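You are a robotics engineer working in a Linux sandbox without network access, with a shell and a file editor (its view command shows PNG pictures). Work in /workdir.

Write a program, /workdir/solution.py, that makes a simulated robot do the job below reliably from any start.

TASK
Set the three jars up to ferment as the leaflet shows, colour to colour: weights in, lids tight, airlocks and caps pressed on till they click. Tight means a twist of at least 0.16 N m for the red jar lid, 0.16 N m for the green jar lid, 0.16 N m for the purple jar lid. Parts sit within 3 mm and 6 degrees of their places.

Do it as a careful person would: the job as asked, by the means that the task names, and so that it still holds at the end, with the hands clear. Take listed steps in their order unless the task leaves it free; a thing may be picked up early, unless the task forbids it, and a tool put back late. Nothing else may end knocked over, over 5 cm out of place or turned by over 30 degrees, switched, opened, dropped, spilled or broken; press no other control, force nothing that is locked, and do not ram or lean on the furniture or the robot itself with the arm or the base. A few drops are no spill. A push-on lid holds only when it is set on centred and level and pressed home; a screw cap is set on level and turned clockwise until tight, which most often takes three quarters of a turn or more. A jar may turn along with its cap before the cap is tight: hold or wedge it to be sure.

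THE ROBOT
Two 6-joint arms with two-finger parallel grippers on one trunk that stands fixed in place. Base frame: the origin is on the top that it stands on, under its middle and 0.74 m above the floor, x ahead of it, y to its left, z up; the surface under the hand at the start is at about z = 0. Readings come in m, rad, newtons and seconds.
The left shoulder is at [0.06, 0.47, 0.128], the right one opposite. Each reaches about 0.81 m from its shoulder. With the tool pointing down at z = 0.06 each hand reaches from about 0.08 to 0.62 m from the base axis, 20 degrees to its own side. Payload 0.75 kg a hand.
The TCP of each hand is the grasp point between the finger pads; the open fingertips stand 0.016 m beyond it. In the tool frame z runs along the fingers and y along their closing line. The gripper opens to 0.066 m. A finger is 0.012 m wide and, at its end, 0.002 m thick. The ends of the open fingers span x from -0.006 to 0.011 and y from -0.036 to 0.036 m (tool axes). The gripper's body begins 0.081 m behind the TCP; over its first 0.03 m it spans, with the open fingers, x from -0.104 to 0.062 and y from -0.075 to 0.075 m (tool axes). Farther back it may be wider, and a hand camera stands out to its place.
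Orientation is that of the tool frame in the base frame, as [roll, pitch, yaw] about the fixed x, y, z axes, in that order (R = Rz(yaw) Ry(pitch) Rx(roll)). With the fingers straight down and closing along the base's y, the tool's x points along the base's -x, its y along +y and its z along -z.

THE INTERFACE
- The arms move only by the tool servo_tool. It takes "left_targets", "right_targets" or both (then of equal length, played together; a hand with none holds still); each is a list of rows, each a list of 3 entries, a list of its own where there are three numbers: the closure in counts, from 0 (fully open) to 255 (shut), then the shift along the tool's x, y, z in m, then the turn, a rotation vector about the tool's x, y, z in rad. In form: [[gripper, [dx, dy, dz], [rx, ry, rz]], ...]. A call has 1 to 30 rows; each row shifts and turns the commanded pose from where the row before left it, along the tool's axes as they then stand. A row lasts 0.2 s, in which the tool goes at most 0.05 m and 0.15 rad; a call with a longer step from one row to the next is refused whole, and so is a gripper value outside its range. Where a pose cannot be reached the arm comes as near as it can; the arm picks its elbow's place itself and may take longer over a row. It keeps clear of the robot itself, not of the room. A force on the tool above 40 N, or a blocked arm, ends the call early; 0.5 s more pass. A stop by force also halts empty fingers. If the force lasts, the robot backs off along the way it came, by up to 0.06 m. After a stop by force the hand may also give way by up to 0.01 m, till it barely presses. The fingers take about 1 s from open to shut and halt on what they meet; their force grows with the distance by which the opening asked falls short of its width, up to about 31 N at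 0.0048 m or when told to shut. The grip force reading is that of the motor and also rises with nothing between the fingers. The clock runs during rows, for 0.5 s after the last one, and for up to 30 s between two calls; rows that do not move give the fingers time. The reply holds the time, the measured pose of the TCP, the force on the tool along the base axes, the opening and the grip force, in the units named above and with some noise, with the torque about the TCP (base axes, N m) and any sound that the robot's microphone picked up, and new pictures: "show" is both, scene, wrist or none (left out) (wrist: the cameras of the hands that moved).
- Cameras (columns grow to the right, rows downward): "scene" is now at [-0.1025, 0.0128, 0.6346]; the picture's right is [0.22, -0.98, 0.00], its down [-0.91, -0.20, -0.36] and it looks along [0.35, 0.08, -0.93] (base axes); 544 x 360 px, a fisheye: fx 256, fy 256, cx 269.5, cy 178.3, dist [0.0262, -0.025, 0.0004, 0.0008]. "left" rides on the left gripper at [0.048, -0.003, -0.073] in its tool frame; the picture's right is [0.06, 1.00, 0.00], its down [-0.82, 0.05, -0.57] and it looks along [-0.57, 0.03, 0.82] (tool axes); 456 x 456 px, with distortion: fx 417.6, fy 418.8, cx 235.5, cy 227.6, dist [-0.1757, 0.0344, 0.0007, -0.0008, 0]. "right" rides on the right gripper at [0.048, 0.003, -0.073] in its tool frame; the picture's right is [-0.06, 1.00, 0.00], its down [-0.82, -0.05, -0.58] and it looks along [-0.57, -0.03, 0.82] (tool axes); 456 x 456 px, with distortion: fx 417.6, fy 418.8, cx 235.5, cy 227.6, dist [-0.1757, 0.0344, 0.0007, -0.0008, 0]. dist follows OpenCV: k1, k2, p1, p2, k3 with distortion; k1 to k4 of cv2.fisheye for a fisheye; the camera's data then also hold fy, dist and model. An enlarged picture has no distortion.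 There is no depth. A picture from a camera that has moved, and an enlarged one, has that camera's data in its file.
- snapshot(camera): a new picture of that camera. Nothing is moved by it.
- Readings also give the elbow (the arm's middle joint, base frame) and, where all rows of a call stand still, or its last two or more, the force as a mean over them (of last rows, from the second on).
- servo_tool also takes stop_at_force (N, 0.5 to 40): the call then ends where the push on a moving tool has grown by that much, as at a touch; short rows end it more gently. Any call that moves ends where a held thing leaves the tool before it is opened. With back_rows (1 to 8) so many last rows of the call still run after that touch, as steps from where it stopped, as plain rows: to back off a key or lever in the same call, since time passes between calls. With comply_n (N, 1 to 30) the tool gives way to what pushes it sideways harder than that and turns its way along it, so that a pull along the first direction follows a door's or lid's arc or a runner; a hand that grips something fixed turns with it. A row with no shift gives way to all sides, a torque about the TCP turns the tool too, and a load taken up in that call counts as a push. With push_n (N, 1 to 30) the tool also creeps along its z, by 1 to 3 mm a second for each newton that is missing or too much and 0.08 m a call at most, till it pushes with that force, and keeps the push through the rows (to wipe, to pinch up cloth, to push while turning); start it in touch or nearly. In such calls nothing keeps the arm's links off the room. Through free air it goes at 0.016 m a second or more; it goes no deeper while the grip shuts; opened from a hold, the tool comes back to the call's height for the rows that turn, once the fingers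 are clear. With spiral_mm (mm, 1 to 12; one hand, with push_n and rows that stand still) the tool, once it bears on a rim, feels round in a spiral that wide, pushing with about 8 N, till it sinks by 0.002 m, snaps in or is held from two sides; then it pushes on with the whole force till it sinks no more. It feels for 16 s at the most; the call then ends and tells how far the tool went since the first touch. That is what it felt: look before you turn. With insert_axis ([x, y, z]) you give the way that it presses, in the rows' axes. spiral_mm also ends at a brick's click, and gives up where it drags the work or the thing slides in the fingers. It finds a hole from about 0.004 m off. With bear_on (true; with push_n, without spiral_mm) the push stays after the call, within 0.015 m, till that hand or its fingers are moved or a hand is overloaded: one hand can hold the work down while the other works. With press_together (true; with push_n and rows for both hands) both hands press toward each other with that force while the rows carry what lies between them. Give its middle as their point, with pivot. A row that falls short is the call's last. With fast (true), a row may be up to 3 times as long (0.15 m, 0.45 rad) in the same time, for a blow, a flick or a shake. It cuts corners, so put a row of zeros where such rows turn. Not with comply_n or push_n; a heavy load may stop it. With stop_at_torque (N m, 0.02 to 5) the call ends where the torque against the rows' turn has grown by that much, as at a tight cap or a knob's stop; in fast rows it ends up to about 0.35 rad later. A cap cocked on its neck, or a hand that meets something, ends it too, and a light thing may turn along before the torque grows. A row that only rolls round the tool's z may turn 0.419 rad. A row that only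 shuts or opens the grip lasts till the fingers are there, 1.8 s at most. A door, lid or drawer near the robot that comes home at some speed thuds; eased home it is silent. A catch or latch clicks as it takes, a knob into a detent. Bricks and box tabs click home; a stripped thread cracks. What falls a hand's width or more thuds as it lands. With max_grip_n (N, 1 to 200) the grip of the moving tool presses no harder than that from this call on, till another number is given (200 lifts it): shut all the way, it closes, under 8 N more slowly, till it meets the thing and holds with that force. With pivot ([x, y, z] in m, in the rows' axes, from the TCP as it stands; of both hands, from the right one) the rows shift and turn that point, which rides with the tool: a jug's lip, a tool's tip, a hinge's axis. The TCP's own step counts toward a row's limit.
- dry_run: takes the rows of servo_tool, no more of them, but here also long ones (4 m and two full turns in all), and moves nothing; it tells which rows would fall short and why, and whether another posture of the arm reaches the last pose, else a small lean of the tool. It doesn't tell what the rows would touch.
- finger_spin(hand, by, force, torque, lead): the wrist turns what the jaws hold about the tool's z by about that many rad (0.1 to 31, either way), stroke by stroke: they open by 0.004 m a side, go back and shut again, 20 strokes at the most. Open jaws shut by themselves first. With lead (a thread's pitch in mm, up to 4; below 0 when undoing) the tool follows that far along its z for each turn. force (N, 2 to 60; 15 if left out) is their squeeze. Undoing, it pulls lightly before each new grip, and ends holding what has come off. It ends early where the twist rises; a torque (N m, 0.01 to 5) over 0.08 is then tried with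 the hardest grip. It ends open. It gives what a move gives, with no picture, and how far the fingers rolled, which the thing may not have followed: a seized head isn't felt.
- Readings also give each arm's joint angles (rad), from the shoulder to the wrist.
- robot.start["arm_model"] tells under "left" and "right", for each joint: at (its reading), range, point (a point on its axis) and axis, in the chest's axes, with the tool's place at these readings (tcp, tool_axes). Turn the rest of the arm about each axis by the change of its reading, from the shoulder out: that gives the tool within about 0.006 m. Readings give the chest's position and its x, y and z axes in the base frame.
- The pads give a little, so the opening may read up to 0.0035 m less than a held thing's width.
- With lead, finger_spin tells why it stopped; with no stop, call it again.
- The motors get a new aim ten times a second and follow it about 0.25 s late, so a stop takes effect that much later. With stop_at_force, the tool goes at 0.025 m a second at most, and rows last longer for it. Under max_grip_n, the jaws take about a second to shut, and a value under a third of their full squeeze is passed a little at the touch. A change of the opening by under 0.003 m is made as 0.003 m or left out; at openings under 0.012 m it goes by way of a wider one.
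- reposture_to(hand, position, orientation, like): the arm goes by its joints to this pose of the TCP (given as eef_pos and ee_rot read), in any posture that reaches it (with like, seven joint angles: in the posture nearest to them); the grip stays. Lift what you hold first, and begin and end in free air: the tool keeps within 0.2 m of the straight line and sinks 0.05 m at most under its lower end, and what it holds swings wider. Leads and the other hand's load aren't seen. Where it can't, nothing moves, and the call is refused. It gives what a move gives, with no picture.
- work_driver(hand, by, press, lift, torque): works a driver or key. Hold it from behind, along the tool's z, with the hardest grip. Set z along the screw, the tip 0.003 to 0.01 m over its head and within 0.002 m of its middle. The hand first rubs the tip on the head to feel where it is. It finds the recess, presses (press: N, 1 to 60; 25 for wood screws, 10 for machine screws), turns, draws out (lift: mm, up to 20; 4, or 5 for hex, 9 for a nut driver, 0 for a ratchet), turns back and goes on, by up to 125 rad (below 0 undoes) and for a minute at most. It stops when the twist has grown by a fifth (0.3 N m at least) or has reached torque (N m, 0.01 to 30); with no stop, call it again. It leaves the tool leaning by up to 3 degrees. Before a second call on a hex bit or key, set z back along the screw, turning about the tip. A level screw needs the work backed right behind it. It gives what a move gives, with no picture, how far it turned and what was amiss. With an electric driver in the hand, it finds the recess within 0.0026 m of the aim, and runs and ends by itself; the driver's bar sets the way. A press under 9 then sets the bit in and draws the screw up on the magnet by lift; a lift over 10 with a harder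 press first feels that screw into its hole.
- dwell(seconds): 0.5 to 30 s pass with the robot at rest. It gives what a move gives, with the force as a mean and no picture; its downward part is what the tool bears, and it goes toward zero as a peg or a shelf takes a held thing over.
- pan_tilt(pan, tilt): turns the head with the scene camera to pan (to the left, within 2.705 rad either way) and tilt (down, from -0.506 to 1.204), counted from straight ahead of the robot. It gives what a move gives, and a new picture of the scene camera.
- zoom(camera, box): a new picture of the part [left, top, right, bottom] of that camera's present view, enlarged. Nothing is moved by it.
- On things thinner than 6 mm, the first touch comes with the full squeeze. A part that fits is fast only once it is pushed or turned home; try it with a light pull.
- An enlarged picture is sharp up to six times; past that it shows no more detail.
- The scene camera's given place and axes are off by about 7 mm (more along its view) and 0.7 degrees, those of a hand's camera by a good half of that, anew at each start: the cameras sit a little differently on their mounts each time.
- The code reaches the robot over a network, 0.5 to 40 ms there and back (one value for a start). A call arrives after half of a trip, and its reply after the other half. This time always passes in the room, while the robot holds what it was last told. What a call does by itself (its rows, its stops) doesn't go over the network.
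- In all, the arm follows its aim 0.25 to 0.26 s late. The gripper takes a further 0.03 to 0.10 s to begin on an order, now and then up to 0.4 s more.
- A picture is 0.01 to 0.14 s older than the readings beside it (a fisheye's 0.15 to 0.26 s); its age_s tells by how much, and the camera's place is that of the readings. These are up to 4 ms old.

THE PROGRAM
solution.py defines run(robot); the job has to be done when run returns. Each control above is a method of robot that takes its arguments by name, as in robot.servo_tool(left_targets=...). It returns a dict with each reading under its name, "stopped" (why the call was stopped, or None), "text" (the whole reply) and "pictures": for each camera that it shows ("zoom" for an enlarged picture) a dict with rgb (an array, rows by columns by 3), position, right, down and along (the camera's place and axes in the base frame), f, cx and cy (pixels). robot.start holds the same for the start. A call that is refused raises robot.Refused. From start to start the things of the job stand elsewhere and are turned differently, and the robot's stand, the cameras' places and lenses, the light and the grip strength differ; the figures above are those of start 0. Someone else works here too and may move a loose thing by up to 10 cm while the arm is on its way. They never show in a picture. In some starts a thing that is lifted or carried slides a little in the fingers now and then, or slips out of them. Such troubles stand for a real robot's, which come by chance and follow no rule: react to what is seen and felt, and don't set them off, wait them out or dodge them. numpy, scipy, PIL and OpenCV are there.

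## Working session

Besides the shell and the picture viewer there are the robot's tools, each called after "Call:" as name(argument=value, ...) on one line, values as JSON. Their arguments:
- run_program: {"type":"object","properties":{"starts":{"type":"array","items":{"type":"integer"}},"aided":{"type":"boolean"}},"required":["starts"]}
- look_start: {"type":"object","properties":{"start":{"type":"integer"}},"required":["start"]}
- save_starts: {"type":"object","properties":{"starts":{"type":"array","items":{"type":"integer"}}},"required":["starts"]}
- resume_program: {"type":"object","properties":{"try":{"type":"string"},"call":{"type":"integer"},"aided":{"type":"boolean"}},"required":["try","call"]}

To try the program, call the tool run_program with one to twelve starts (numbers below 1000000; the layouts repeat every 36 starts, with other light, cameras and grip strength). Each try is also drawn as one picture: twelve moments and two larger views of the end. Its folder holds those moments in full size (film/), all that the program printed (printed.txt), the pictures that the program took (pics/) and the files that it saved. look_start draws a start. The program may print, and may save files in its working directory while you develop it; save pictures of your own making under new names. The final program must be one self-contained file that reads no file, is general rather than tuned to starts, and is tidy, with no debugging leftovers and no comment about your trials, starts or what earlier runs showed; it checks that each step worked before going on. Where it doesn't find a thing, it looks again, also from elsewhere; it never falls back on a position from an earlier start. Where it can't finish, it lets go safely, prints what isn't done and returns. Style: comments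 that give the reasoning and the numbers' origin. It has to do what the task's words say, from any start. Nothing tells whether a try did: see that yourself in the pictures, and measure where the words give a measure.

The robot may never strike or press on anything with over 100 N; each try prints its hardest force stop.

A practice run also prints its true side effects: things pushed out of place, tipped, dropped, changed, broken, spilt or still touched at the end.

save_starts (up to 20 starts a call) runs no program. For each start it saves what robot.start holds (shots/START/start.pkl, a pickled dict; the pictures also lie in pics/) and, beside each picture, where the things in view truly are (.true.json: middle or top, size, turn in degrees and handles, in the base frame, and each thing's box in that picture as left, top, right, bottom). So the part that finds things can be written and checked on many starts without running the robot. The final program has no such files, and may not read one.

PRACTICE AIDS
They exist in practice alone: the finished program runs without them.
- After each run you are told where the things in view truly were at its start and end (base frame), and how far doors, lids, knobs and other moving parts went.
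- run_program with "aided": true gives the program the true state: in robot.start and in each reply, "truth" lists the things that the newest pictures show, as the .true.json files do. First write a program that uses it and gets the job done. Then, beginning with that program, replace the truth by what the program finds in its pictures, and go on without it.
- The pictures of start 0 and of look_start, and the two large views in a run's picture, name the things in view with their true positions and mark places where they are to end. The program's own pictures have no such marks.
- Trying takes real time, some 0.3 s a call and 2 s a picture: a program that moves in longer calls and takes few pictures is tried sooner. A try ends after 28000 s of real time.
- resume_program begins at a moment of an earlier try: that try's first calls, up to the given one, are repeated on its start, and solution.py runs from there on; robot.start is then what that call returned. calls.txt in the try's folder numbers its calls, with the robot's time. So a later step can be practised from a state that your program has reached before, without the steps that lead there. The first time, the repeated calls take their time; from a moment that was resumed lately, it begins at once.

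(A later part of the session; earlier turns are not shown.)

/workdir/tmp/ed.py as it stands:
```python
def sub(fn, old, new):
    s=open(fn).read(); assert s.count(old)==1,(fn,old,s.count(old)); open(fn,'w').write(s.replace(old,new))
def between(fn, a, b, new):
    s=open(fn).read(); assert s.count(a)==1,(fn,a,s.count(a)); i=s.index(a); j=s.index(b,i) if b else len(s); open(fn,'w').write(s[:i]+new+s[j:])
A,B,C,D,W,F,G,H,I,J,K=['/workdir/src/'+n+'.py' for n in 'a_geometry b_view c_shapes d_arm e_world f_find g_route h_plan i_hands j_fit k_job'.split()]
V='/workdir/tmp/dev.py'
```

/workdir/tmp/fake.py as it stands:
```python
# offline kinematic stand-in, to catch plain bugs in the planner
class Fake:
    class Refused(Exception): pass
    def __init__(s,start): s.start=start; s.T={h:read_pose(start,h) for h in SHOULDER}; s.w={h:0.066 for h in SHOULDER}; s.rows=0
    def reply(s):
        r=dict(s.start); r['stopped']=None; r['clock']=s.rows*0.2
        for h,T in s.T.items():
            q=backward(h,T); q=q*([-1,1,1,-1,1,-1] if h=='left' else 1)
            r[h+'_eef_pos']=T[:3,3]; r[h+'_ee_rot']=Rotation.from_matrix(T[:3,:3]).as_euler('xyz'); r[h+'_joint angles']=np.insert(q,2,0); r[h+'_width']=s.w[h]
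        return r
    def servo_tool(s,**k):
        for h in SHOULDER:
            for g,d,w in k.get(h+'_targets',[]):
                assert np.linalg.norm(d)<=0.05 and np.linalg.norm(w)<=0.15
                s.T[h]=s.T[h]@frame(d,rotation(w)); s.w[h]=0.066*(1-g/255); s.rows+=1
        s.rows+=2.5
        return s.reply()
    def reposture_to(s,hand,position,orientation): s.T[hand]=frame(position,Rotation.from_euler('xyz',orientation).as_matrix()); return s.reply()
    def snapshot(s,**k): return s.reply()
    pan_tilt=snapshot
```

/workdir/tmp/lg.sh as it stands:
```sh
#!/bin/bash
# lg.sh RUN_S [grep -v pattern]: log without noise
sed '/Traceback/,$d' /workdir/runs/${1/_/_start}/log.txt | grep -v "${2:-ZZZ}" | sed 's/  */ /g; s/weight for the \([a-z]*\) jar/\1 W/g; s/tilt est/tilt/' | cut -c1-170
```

Call:
run_program(starts=[2,7,9,12,13,16,17,24,26,28], aided=true)

```text
start 2: the program ran to its end; ended at 1493 s after 1014 calls; force stops 0; side effects: none; picture: runs/032_start2/film.png
truly, at the start (base frame, m): jar of peppers middle [0.204, 0.117, 0.055], turned 88.0 degrees; glass weight middle [0.252, 0.421, 0.012], turned 146.0 degrees; jar of pickles middle [0.558, 0.224, 0.055], turned -81.0 degrees; glass weight middle [0.102, 0.203, 0.012], turned -18.0 degrees; jar of beets middle [0.185, -0.022, 0.055], turned -88.0 degrees; glass weight middle [0.431, 0.142, 0.012], turned 71.0 degrees; red jar lid middle [0.462, -0.269, 0.011], turned 94.0 degrees; red airlock middle [0.349, -0.59, 0.016], turned 70.0 degrees; red airlock cap middle [0.301, -0.342, 0.007], turned -15.0 degrees; green jar lid middle [0.179, -0.101, 0.011], turned -14.0 degrees; green airlock middle [0.398, -0.293, 0.016], turned -101.0 degrees; green airlock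 cap middle [0.196, -0.258, 0.007], turned 132.0 degrees; purple jar lid middle [0.179, -0.565, 0.011], turned 175.0 degrees; purple airlock middle [0.474, -0.381, 0.016], turned 85.0 degrees; purple airlock cap middle [0.163, -0.179, 0.007], turned 169.0 degrees; airlock block middle [0.42, -0.425, 0.011], turned -90.0 degrees
truly, at the end (base frame, m): jar of peppers middle [0.35, 0.005, 0.065], turned -2.0 degrees; glass weight middle [0.348, 0.004, 0.106], turned -168.0 degrees; jar of pickles middle [0.35, -0.1, 0.065], turned -92.0 degrees; glass weight middle [0.349, -0.101, 0.106], turned 50.0 degrees; jar of beets middle [0.35, -0.205, 0.065], turned -180.0 degrees; glass weight middle [0.35, -0.207, 0.106], turned -78.0 degrees; red jar lid middle [0.35, 0.005, 0.118], turned 104.0 degrees; red airlock middle [0.349, -0.59, 0.016], turned 70.0 degrees; red airlock cap middle [0.301, -0.342, 0.007], turned -15.0 degrees; green jar lid middle [0.35, -0.1, 0.118], turned 114.0 degrees; green airlock middle [0.398, -0.293, 0.016], turned -101.0 degrees; green airlock cap middle [0.196, -0.258, 0.007], turned 132.0 degrees; purple jar lid middle [0.179, -0.565, 0.011], turned 175.0 degrees; purple airlock middle [0.474, -0.381, 0.016], turned 85.0 degrees; purple airlock cap middle [0.163, -0.179, 0.007], turned 169.0 degrees; airlock block middle [0.42, -0.425, 0.011], turned -90.0 degrees
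calls 1014 pics 447 cpu 228 MB 325 troubles 22 | Not done: purple lid, red airlock, green airlock, purple airlock, red cap, green cap, purple cap | pL[-171 -360 -107] rA[  -1 -595 -144] gA[  48 -193 -144] pA[ 124 -176 -144] rC[ -49 -347 -191] gC[-154 -158 -191] pC[-187   26 -191]

start 7: the program ran to its end; ended at 1285 s after 804 calls; force stops 0; side effects: none; picture: runs/032_start7/film.png
truly, at the start (base frame, m): jar of peppers middle [0.471, 0.407, 0.055], turned 165.0 degrees; glass weight middle [0.362, 0.412, 0.012], turned 138.0 degrees; jar of pickles middle [0.411, 0.591, 0.055], turned 21.0 degrees; glass weight middle [0.463, 0.147, 0.012], turned -89.0 degrees; jar of beets middle [0.242, 0.554, 0.055], turned -141.0 degrees; glass weight middle [0.223, 0.285, 0.012], turned -112.0 degrees; red jar lid middle [0.168, -0.184, 0.011], turned -106.0 degrees; red airlock middle [0.288, -0.024, 0.016], turned -18.0 degrees; red airlock cap middle [0.168, -0.362, 0.007], turned 139.0 degrees; green jar lid middle [0.392, -0.393, 0.011], turned 59.0 degrees; green airlock middle [0.159, -0.283, 0.016], turned -25.0 degrees; green airlock cap middle [0.303, -0.252, 0.007], turned 150.0 degrees; purple jar lid middle [0.212, 0.089, 0.011], turned -132.0 degrees; purple airlock middle [0.497, 0.017, 0.016], turned -91.0 degrees; purple airlock cap middle [0.43, -0.056, 0.007], turned 71.0 degrees; airlock block middle [0.42, -0.225, 0.011], turned -90.0 degrees
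truly, at the end (base frame, m): jar of peppers middle [0.35, 0.205, 0.065], turned 90.0 degrees; jar of pickles middle [0.35, 0.1, 0.065], turned -90.0 degrees; jar of beets middle [0.35, -0.005, 0.065], turned -180.0 degrees; red jar lid middle [0.35, 0.205, 0.118], turned 121.0 degrees; red airlock middle [0.35, 0.205, 0.16], turned 31.0 degrees; red airlock cap middle [0.35, 0.205, 0.198], turned -58.0 degrees; green jar lid middle [0.35, 0.1, 0.118], turned -47.0 degrees; green airlock middle [0.35, 0.1, 0.16], turned -157.0 degrees; green airlock cap middle [0.35, 0.1, 0.198], turned -81.0 degrees; purple jar lid middle [0.35, -0.005, 0.118], turned 95.0 degrees; purple airlock middle [0.35, -0.005, 0.16], turned 173.0 degrees; purple airlock cap middle [0.35, -0.005, 0.198], turned 10.0 degrees
calls 804 pics 259 cpu 126 MB 325 troubles 0 | All three jars are set up. |

start 9: the program ran to its end; ended at 1459 s after 951 calls; force stops 0; side effects: none; picture: runs/032_start9/film.png
truly, at the start (base frame, m): jar of peppers middle [0.428, 0.522, 0.055], turned 81.0 degrees; glass weight middle [0.304, 0.403, 0.012], turned 58.0 degrees; jar of pickles middle [0.086, 0.168, 0.055], turned 175.0 degrees; glass weight middle [0.19, -0.013, 0.012], turned 151.0 degrees; jar of beets middle [0.427, 0.383, 0.055], turned 116.0 degrees; glass weight middle [0.304, 0.273, 0.012], turned -167.0 degrees; red jar lid middle [0.238, -0.122, 0.011], turned -125.0 degrees; red airlock middle [0.387, -0.467, 0.016], turned 31.0 degrees; red airlock cap middle [0.265, -0.262, 0.007], turned -93.0 degrees; green jar lid middle [0.471, -0.057, 0.011], turned 106.0 degrees; green airlock middle [0.248, -0.408, 0.016], turned -92.0 degrees; green airlock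 cap middle [0.05, -0.229, 0.007], turned -46.0 degrees; purple jar lid middle [0.225, -0.476, 0.011], turned 56.0 degrees; purple airlock middle [0.285, -0.02, 0.016], turned 86.0 degrees; purple airlock cap middle [0.151, -0.104, 0.007], turned -172.0 degrees; airlock block middle [0.42, -0.325, 0.011], turned -90.0 degrees
truly, at the end (base frame, m): jar of peppers middle [0.35, 0.105, 0.065], turned -2.0 degrees; glass weight middle [0.349, 0.106, 0.106], turned -14.0 degrees; jar of pickles middle [0.35, 0.0, 0.065], turned 89.0 degrees; glass weight middle [0.349, -0.107, 0.106], turned 111.0 degrees; jar of beets middle [0.35, -0.106, 0.065], turned -90.0 degrees; glass weight middle [0.349, -0.001, 0.106], turned -98.0 degrees; red jar lid middle [0.35, 0.105, 0.118], turned 33.0 degrees; red airlock middle [0.387, -0.467, 0.016], turned 31.0 degrees; red airlock cap middle [0.265, -0.262, 0.007], turned -93.0 degrees; green jar lid middle [0.35, 0.0, 0.118], turned -56.0 degrees; green airlock middle [0.248, -0.408, 0.016], turned -92.0 degrees; green airlock cap middle [0.05, -0.229, 0.007], turned -46.0 degrees; purple jar lid middle [0.225, -0.476, 0.011], turned 56.0 degrees; purple airlock middle [0.285, -0.02, 0.016], turned 86.0 degrees; purple airlock cap middle [0.151, -0.104, 0.007], turned -172.0 degrees
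calls 951 pics 440 cpu 264 MB 326 troubles 22 | Not done: purple lid, red airlock, green airlock, purple airlock, red cap, green cap, purple cap | pL[-127 -369 -107] rA[  34 -572 -144] gA[-104 -407 -144] pA[ -65   86 -144] rC[ -87 -367 -191] gC[-301 -227 -191] pC[-199    3 -191]

start 12: the program ran to its end; ended at 1471 s after 920 calls; force stops 1, the hardest at 40 N; side effects: none; picture: runs/032_start12/film.png
truly, at the start (base frame, m): jar of peppers middle [0.164, 0.104, 0.055], turned 62.0 degrees; glass weight middle [0.316, 0.221, 0.012], turned 31.0 degrees; jar of pickles middle [0.064, 0.169, 0.055], turned 53.0 degrees; glass weight middle [0.174, 0.205, 0.012], turned -97.0 degrees; jar of beets middle [0.349, 0.34, 0.055], turned -138.0 degrees; glass weight middle [0.341, 0.434, 0.012], turned 59.0 degrees; red jar lid middle [0.095, -0.275, 0.011], turned -125.0 degrees; red airlock middle [0.288, -0.315, 0.016], turned -151.0 degrees; red airlock cap middle [0.182, -0.165, 0.007], turned -140.0 degrees; green jar lid middle [0.415, 0.069, 0.011], turned -114.0 degrees; green airlock middle [0.326, -0.193, 0.016], turned -120.0 degrees; green airlock cap middle [0.463, -0.343, 0.007], turned 178.0 degrees; purple jar lid middle [0.129, 0.01, 0.011], turned -155.0 degrees; purple airlock middle [0.428, -0.397, 0.016], turned 59.0 degrees; purple airlock cap middle [0.422, -0.139, 0.007], turned 151.0 degrees; airlock block middle [0.378, -0.312, 0.011], turned -95.0 degrees
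truly, at the end (base frame, m): jar of peppers middle [0.3, 0.105, 0.065], turned 89.0 degrees; glass weight middle [0.3, 0.001, 0.106], turned 120.0 degrees; jar of pickles middle [0.299, 0.0, 0.065], turned 0.0 degrees; glass weight middle [0.301, -0.105, 0.106], turned -150.0 degrees; jar of beets middle [0.301, -0.104, 0.065], turned 89.0 degrees; red jar lid middle [0.3, 0.105, 0.118], turned 126.0 degrees; red airlock middle [0.3, 0.105, 0.16], turned 175.0 degrees; red airlock cap middle [0.3, 0.105, 0.198], turned -109.0 degrees; green jar lid middle [0.299, 0.0, 0.118], turned -25.0 degrees; green airlock middle [0.299, 0.0, 0.16], turned -43.0 degrees; green airlock cap middle [0.299, 0.0, 0.198], turned 118.0 degrees; purple jar lid middle [0.301, -0.104, 0.118], turned 64.0 degrees; purple airlock middle [0.444, -0.522, 0.016], turned -20.0 degrees; purple airlock cap middle [0.422, -0.139, 0.007], turned 151.0 degrees; airlock block middle [0.378, -0.312, 0.011], turned -95.0 degrees
calls 920 pics 324 cpu 180 MB 327 troubles 8 | Not done: purple airlock, purple cap | pA[ 144 -418 -144] pC[ 121  -35 -191]

start 13: the program ran to its end; ended at 1349 s after 799 calls; force stops 0; side effects: none; picture: runs/032_start13/film.png
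truly, at the start (base frame, m): jar of peppers middle [0.102, 0.137, 0.055], turned 115.0 degrees; glass weight middle [0.455, 0.369, 0.012], turned 112.0 degrees; jar of pickles middle [0.371, 0.474, 0.055], turned 78.0 degrees; glass weight middle [0.239, 0.305, 0.012], turned 43.0 degrees; jar of beets middle [0.467, 0.23, 0.055], turned 118.0 degrees; glass weight middle [0.475, 0.565, 0.012], turned 42.0 degrees; red jar lid middle [0.287, -0.285, 0.011], turned -55.0 degrees; red airlock middle [0.224, 0.164, 0.016], turned 24.0 degrees; red airlock cap middle [0.217, 0.221, 0.007], turned -55.0 degrees; green jar lid middle [0.258, -0.164, 0.011], turned 95.0 degrees; green airlock middle [0.432, -0.073, 0.016], turned -135.0 degrees; green airlock cap middle [0.158, -0.012, 0.007], turned -118.0 degrees; purple jar lid middle [0.175, -0.088, 0.011], turned 2.0 degrees; purple airlock middle [0.445, 0.13, 0.016], turned 123.0 degrees; purple airlock cap middle [0.106, -0.14, 0.007], turned -11.0 degrees; airlock block middle [0.42, -0.225, 0.011], turned -90.0 degrees
truly, at the end (base frame, m): jar of peppers middle [0.35, 0.205, 0.065], turned 89.0 degrees; jar of pickles middle [0.35, 0.1, 0.065], turned -1.0 degrees; jar of beets middle [0.35, -0.005, 0.065], turned -1.0 degrees; red jar lid middle [0.35, 0.205, 0.118], turned -15.0 degrees; red airlock middle [0.35, 0.205, 0.16], turned 46.0 degrees; red airlock cap middle [0.35, 0.205, 0.198], turned 16.0 degrees; green jar lid middle [0.35, 0.1, 0.118], turned 134.0 degrees; green airlock middle [0.35, 0.1, 0.16], turned -173.0 degrees; green airlock cap middle [0.35, 0.1, 0.198], turned -138.0 degrees; purple jar lid middle [0.35, -0.005, 0.118], turned 101.0 degrees; purple airlock middle [0.35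, -0.005, 0.16], turned 106.0 degrees; purple airlock cap middle [0.35, -0.005, 0.198], turned -141.0 degrees
calls 799 pics 267 cpu 153 MB 325 troubles 1 | All three jars are set up. |

start 16: the program ran to its end; ended at 1310 s after 797 calls; force stops 0; side effects: none; picture: runs/032_start16/film.png
truly, at the start (base frame, m): jar of peppers middle [0.42, 0.218, 0.055], turned -36.0 degrees; glass weight middle [0.077, 0.216, 0.012], turned 138.0 degrees; jar of pickles middle [0.336, 0.314, 0.055], turned 81.0 degrees; glass weight middle [0.223, 0.128, 0.012], turned 78.0 degrees; jar of beets middle [0.116, 0.084, 0.055], turned 117.0 degrees; glass weight middle [0.398, 0.541, 0.012], turned -157.0 degrees; red jar lid middle [0.428, -0.101, 0.011], turned 68.0 degrees; red airlock middle [0.409, 0.043, 0.016], turned -95.0 degrees; red airlock cap middle [0.209, -0.07, 0.007], turned -176.0 degrees; green jar lid middle [0.211, 0.018, 0.011], turned -39.0 degrees; green airlock middle [0.434, -0.323, 0.016], turned -101.0 degrees; green airlock cap middle [0.231, -0.194, 0.007], turned 154.0 degrees; purple jar lid middle [0.233, -0.396, 0.011], turned -27.0 degrees; purple airlock middle [0.378, 0.109, 0.016], turned -122.0 degrees; purple airlock cap middle [0.109, -0.08, 0.007], turned 11.0 degrees; airlock block middle [0.37, -0.275, 0.011], turned -90.0 degrees
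truly, at the end (base frame, m): jar of peppers middle [0.3, 0.155, 0.065], turned -91.0 degrees; glass weight middle [0.3, 0.051, 0.106], turned 147.0 degrees; jar of pickles middle [0.3, 0.05, 0.065], turned -1.0 degrees; glass weight middle [0.299, -0.055, 0.106], turned 38.0 degrees; jar of beets middle [0.3, -0.055, 0.065], turned 89.0 degrees; red jar lid middle [0.3, 0.155, 0.118], turned 24.0 degrees; red airlock middle [0.3, 0.155, 0.16], turned 23.0 degrees; red airlock cap middle [0.3, 0.155, 0.198], turned -176.0 degrees; green jar lid middle [0.3, 0.05, 0.118], turned -86.0 degrees; green airlock middle [0.3, 0.05, 0.16], turned -172.0 degrees; green airlock cap middle [0.3, 0.05, 0.198], turned -101.0 degrees; purple jar lid middle [0.3, -0.055, 0.118], turned -106.0 degrees; purple airlock middle [0.3, -0.055, 0.16], turned 155.0 degrees; purple airlock cap middle [0.3, -0.055, 0.198], turned -39.0 degrees; airlock block middle [0.37, -0.275, 0.011], turned -90.0 degrees
calls 797 pics 258 cpu 149 MB 326 troubles 1 | All three jars are set up. |

start 17: the program ran to its end; ended at 1303 s after 794 calls; force stops 0; side effects: none; picture: runs/032_start17/film.png
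truly, at the start (base frame, m): jar of peppers middle [0.086, 0.214, 0.055], turned 168.0 degrees; glass weight middle [0.274, 0.28, 0.012], turned 24.0 degrees; jar of pickles middle [0.19, 0.29, 0.055], turned 167.0 degrees; glass weight middle [0.339, 0.339, 0.012], turned -161.0 degrees; jar of beets middle [0.4, 0.242, 0.055], turned -97.0 degrees; glass weight middle [0.211, 0.409, 0.012], turned 81.0 degrees; red jar lid middle [0.202, -0.345, 0.011], turned -92.0 degrees; red airlock middle [0.363, -0.019, 0.016], turned -106.0 degrees; red airlock cap middle [0.558, -0.133, 0.007], turned 32.0 degrees; green jar lid middle [0.169, 0.119, 0.011], turned -77.0 degrees; green airlock middle [0.453, -0.385, 0.016], turned 137.0 degrees; green airlock cap middle [0.034, -0.26, 0.007], turned 138.0 degrees; purple jar lid middle [0.116, -0.134, 0.011], turned 69.0 degrees; purple airlock middle [0.441, -0.082, 0.016], turned -15.0 degrees; purple airlock cap middle [0.193, -0.206, 0.007], turned 130.0 degrees; airlock block middle [0.361, -0.251, 0.011], turned -96.0 degrees
truly, at the end (base frame, m): jar of peppers middle [0.299, 0.155, 0.065], turned 90.0 degrees; glass weight middle [0.301, -0.055, 0.106], turned 91.0 degrees; jar of pickles middle [0.3, 0.05, 0.065], turned 89.0 degrees; jar of beets middle [0.3, -0.055, 0.065], turned -91.0 degrees; red jar lid middle [0.299, 0.155, 0.118], turned -25.0 degrees; red airlock middle [0.299, 0.155, 0.16], turned 7.0 degrees; red airlock cap middle [0.299, 0.155, 0.198], turned 0.0 degrees; green jar lid middle [0.3, 0.05, 0.118], turned 152.0 degrees; green airlock middle [0.3, 0.05, 0.16], turned 130.0 degrees; green airlock cap middle [0.3, 0.05, 0.198], turned -1.0 degrees; purple jar lid middle [0.3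, -0.055, 0.118], turned -126.0 degrees; purple airlock middle [0.3, -0.055, 0.16], turned -38.0 degrees; purple airlock cap middle [0.3, -0.055, 0.198], turned 30.0 degrees
calls 794 pics 255 cpu 132 MB 327 troubles 0 | All three jars are set up. |

start 24: the program ran to its end; ended at 1482 s after 944 calls; force stops 0; side effects: none; picture: runs/032_start24/film.png
truly, at the start (base frame, m): jar of peppers middle [0.446, 0.364, 0.055], turned -69.0 degrees; glass weight middle [0.363, 0.521, 0.012], turned -66.0 degrees; jar of pickles middle [0.267, 0.594, 0.055], turned 30.0 degrees; glass weight middle [0.194, 0.305, 0.012], turned -108.0 degrees; jar of beets middle [0.27, 0.365, 0.055], turned 167.0 degrees; glass weight middle [0.433, 0.476, 0.012], turned 97.0 degrees; red airlock middle [0.166, -0.092, 0.016], turned -1.0 degrees; red airlock cap middle [0.227, -0.239, 0.007], turned 132.0 degrees; green jar lid middle [0.202, 0.102, 0.011], turned -135.0 degrees; green airlock middle [0.257, -0.088, 0.016], turned -89.0 degrees; green airlock cap middle [0.445, 0.176, 0.007], turned -122.0 degrees; purple jar lid middle [0.452, -0.025, 0.011], turned -172.0 degrees; purple airlock middle [0.405, -0.092, 0.016], turned 168.0 degrees; purple airlock cap middle [0.501, -0.275, 0.007], turned -23.0 degrees; airlock block middle [0.42, -0.225, 0.011], turned -90.0 degrees; leaflet middle [0.649, 0.013, 0.133], turned -87.0 degrees
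truly, at the end (base frame, m): jar of peppers middle [0.351, 0.204, 0.065], turned -90.0 degrees; jar of pickles middle [0.35, 0.1, 0.065], turned -90.0 degrees; glass weight middle [0.349, -0.004, 0.106], turned 160.0 degrees; jar of beets middle [0.35, -0.005, 0.065], turned 89.0 degrees; red jar lid middle [0.35, 0.196, 0.124], turned -160.0 degrees; red airlock middle [0.166, -0.092, 0.016], turned -1.0 degrees; red airlock cap middle [0.227, -0.239, 0.007], turned 132.0 degrees; green jar lid middle [0.35, 0.1, 0.118], turned 1.0 degrees; green airlock middle [0.35, 0.1, 0.16], turned -114.0 degrees; green airlock cap middle [0.35, 0.1, 0.198], turned -16.0 degrees; purple jar lid middle [0.35, -0.005, 0.118], turned 83.0 degrees; purple airlock middle [0.35, -0.005, 0.16], turned -157.0 degrees; purple airlock cap middle [0.35, -0.005, 0.198], turned 37.0 degrees
calls 944 pics 333 cpu 161 MB 326 troubles 13 | Not done: red lid, red airlock, red cap | rL[-1 -8  6] rA[-185 -296 -144] rC[-124 -443 -191]

start 26: the program ran to its end; ended at 1447 s after 894 calls; force stops 0; side effects: none; picture: runs/032_start26/film.png
truly, at the start (base frame, m): jar of peppers middle [0.449, 0.139, 0.055], turned 15.0 degrees; glass weight middle [0.448, 0.268, 0.012], turned -94.0 degrees; jar of pickles middle [0.498, 0.454, 0.055], turned 145.0 degrees; glass weight middle [0.309, 0.316, 0.012], turned 176.0 degrees; jar of beets middle [0.335, 0.404, 0.055], turned -107.0 degrees; glass weight middle [0.175, 0.289, 0.012], turned -49.0 degrees; red jar lid middle [0.226, -0.367, 0.011], turned 67.0 degrees; red airlock middle [0.257, -0.281, 0.016], turned 173.0 degrees; red airlock cap middle [0.365, -0.172, 0.007], turned 41.0 degrees; green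 jar lid middle [0.108, -0.166, 0.011], turned -80.0 degrees; green airlock middle [0.402, -0.277, 0.024], turned 119.0 degrees; green airlock cap middle [0.182, 0.054, 0.007], turned -130.0 degrees; purple jar lid middle [0.225, -0.061, 0.011], turned -52.0 degrees; purple airlock middle [0.453, 0.022, 0.016], turned -56.0 degrees; purple airlock cap middle [0.317, -0.26, 0.007], turned -92.0 degrees; airlock block middle [0.485, -0.235, 0.011], turned -122.0 degrees
truly, at the end (base frame, m): jar of peppers middle [0.35, 0.205, 0.065], turned -91.0 degrees; jar of pickles middle [0.35, 0.1, 0.065], turned 89.0 degrees; jar of beets middle [0.349, -0.005, 0.065], turned 180.0 degrees; red jar lid middle [0.35, 0.205, 0.118], turned -153.0 degrees; red airlock middle [0.35, 0.205, 0.16], turned 69.0 degrees; red airlock cap middle [0.35, 0.205, 0.198], turned 100.0 degrees; green jar lid middle [0.35, 0.1, 0.118], turned 80.0 degrees; green airlock middle [0.35, 0.1, 0.16], turned -137.0 degrees; green airlock cap middle [0.35, 0.1, 0.198], turned -48.0 degrees; purple jar lid middle [0.349, -0.005, 0.118], turned 77.0 degrees; purple airlock middle [0.349, -0.005, 0.16], turned -50.0 degrees; purple airlock cap middle [0.349, -0.005, 0.198], turned 28.0 degrees
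calls 894 pics 268 cpu 153 MB 326 troubles 0 | All three jars are set up. |

start 28: the program ran to its end; ended at 1318 s after 792 calls; force stops 0; side effects: none; picture: runs/032_start28/film.png
truly, at the start (base frame, m): jar of peppers middle [0.432, 0.078, 0.055], turned 90.0 degrees; glass weight middle [0.474, 0.29, 0.012], turned 93.0 degrees; jar of pickles middle [0.258, 0.251, 0.055], turned -178.0 degrees; glass weight middle [0.043, 0.223, 0.012], turned -10.0 degrees; jar of beets middle [0.446, 0.374, 0.055], turned 86.0 degrees; glass weight middle [0.066, 0.311, 0.012], turned -37.0 degrees; red jar lid middle [0.25, -0.464, 0.011], turned 40.0 degrees; red airlock middle [0.353, -0.51, 0.025], turned -117.0 degrees; red airlock cap middle [0.015, -0.18, 0.007], turned -121.0 degrees; green jar lid middle [0.199, -0.146, 0.011], turned 101.0 degrees; green airlock middle [0.053, -0.145, 0.019], turned 14.0 degrees; green airlock cap middle [0.446, -0.476, 0.007], turned -25.0 degrees; purple jar lid middle [0.301, -0.555, 0.011], turned -12.0 degrees; purple airlock middle [0.186, -0.053, 0.016], turned -178.0 degrees; purple airlock cap middle [0.037, -0.112, 0.007], turned -112.0 degrees; airlock block middle [0.36, -0.391, 0.011], turned -86.0 degrees
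truly, at the end (base frame, m): jar of peppers middle [0.299, 0.055, 0.065], turned 90.0 degrees; glass weight middle [0.298, -0.05, 0.106], turned 111.0 degrees; jar of pickles middle [0.299, -0.05, 0.065], turned 180.0 degrees; jar of beets middle [0.3, -0.155, 0.065], turned 90.0 degrees; glass weight middle [0.301, 0.054, 0.106], turned 73.0 degrees; red jar lid middle [0.299, 0.055, 0.118], turned -10.0 degrees; red airlock middle [0.299, 0.055, 0.16], turned -136.0 degrees; red airlock cap middle [0.299, 0.055, 0.198], turned -80.0 degrees; green jar lid middle [0.299, -0.05, 0.118], turned -151.0 degrees; green airlock middle [0.299, -0.05, 0.16], turned -67.0 degrees; green airlock cap middle [0.299, -0.05, 0.198], turned 35.0 degrees; purple jar lid middle [0.301, -0.155, 0.118], turned -152.0 degrees; purple airlock middle [0.301, -0.155, 0.16], turned -30.0 degrees; purple airlock cap middle [0.301, -0.155, 0.198], turned -112.0 degrees; airlock block middle [0.36, -0.391, 0.011], turned -87.0 degrees
calls 792 pics 256 cpu 143 MB 367 troubles 0 | All three jars are set up. |
```

```bash
cd /workdir; for s in 2 9 12 24 13 16; do echo "== $s"; grep PRINT runs/032_start$s/log.txt | cut -c1-130 | sed 's/^\[[0-9 ]*\] PRINT //' | uniq -c; done; tmp/lg.sh 032_9 | grep -A14 "fit purple lid"
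```

```text
== 2
      1 red lid: the right arm cannot reach that far
      7 purple lid: the purple lid seems to be somewhere else at each look
      7 green airlock: the green airlock seems to be somewhere else at each look
      7 red airlock: the red airlock seems to be somewhere else at each look
      1 Not done: purple lid, red airlock, green airlock, purple airlock, red cap, green cap, purple cap
== 9
      1 red lid: a finger met something on the way to the red lid
      1 purple lid: a finger met something on the way to the purple lid
      6 purple lid: the purple lid seems to be somewhere else at each look
      7 green airlock: the green airlock seems to be somewhere else at each look
      7 red airlock: the red airlock seems to be somewhere else at each look
      1 Not done: purple lid, red airlock, green airlock, purple airlock, red cap, green cap, purple cap
== 12
      1 green lid: the fingers slipped off the green lid
      1 purple airlock: the purple airlock seems to be somewhere else at each look
      6 purple airlock: the purple airlock is not where it was
      1 Not done: purple airlock, purple cap
== 24
      1 red lid: the red lid does not go into its place
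      4 the red lid needs another hold
      6 red lid: the red lid is not where it was
      1 green airlock: the green airlock seems to be somewhere else at each look
      1 purple airlock: the purple airlock is not where it was
      1 Not done: red lid, red airlock, red cap
== 13
      1 weight for the red jar: the weight for the red jar is not where it was
      1 All three jars are set up.
== 16
      1 red lid: the fingers slipped off the red lid
      1 All three jars are set up.
[514 891] ======== fit purple lid (state 514) cpu 86
[523 896] changed: green jar lid [350. 0.7 118. ] tilt 0 from [470.7 -57. 11. ]
[523 896] survey 0.1s 8 of 8 
[523 896] pick purple lid right tilt 0 open 66 h 11 cost 1.0 cpu 88
[525 902] sight purple lid chg [-2.2 1.1 0.6] at [ 221.7 -474. 10.6] true-est [ 0.6 -0.5 0.4] tilt 0 true 0 s56
[533 911] PRINT purple lid: a finger met something on the way to the purple lid
[543 915] survey 0.1s 8 of 8 
[543 915] pick purple lid right tilt 0 open 66 h 11 cost 2.5 cpu 90
[545 921] sight purple lid chg [-0.7 -0.2 0.8] at [ 220.9 -474.3 10.8] true-est [ 1.4 -0.3 0.2] tilt 0 true 0 s57
[547 924] sight purple lid chg [-0.1 -0.1 0.7] at [ 220.8 -474.4 10.8] true-est [ 1.4 -0.2 0.2] tilt 0 true 0 s58
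[549 926] sight purple lid chg [ 0.3 -0.3 0.9] at [ 221.1 -474.7 10.9] true-est [1.2 0.1 0.1] tilt 0 true 0 s59
[549 926] PRINT purple lid: the purple lid seems to be somewhere else at each look
[559 931] survey 0.1s 8 of 8 
[559 931] pick purple lid right tilt 0 open 66 h 11 cost 3.7 cpu 92
[561 938] sight purple lid chg [-0. 0.2 0.8] at [ 221.1 -474.5 10.8] true-est [ 1.2 -0. 0.2] tilt 0 true 0 s60
```

```bash
cd /workdir && ls && wc -l src/*.py
```

```text
build.sh
old
pics
runs
shots
solution.py
src
start0
tmp
   178 src/a_geometry.py
   121 src/b_view.py
   134 src/c_shapes.py
   220 src/d_arm.py
   131 src/e_world.py
   284 src/f_find.py
   195 src/g_route.py
   198 src/h_plan.py
   219 src/i_hands.py
   215 src/j_fit.py
   213 src/k_job.py
  2108 total
```

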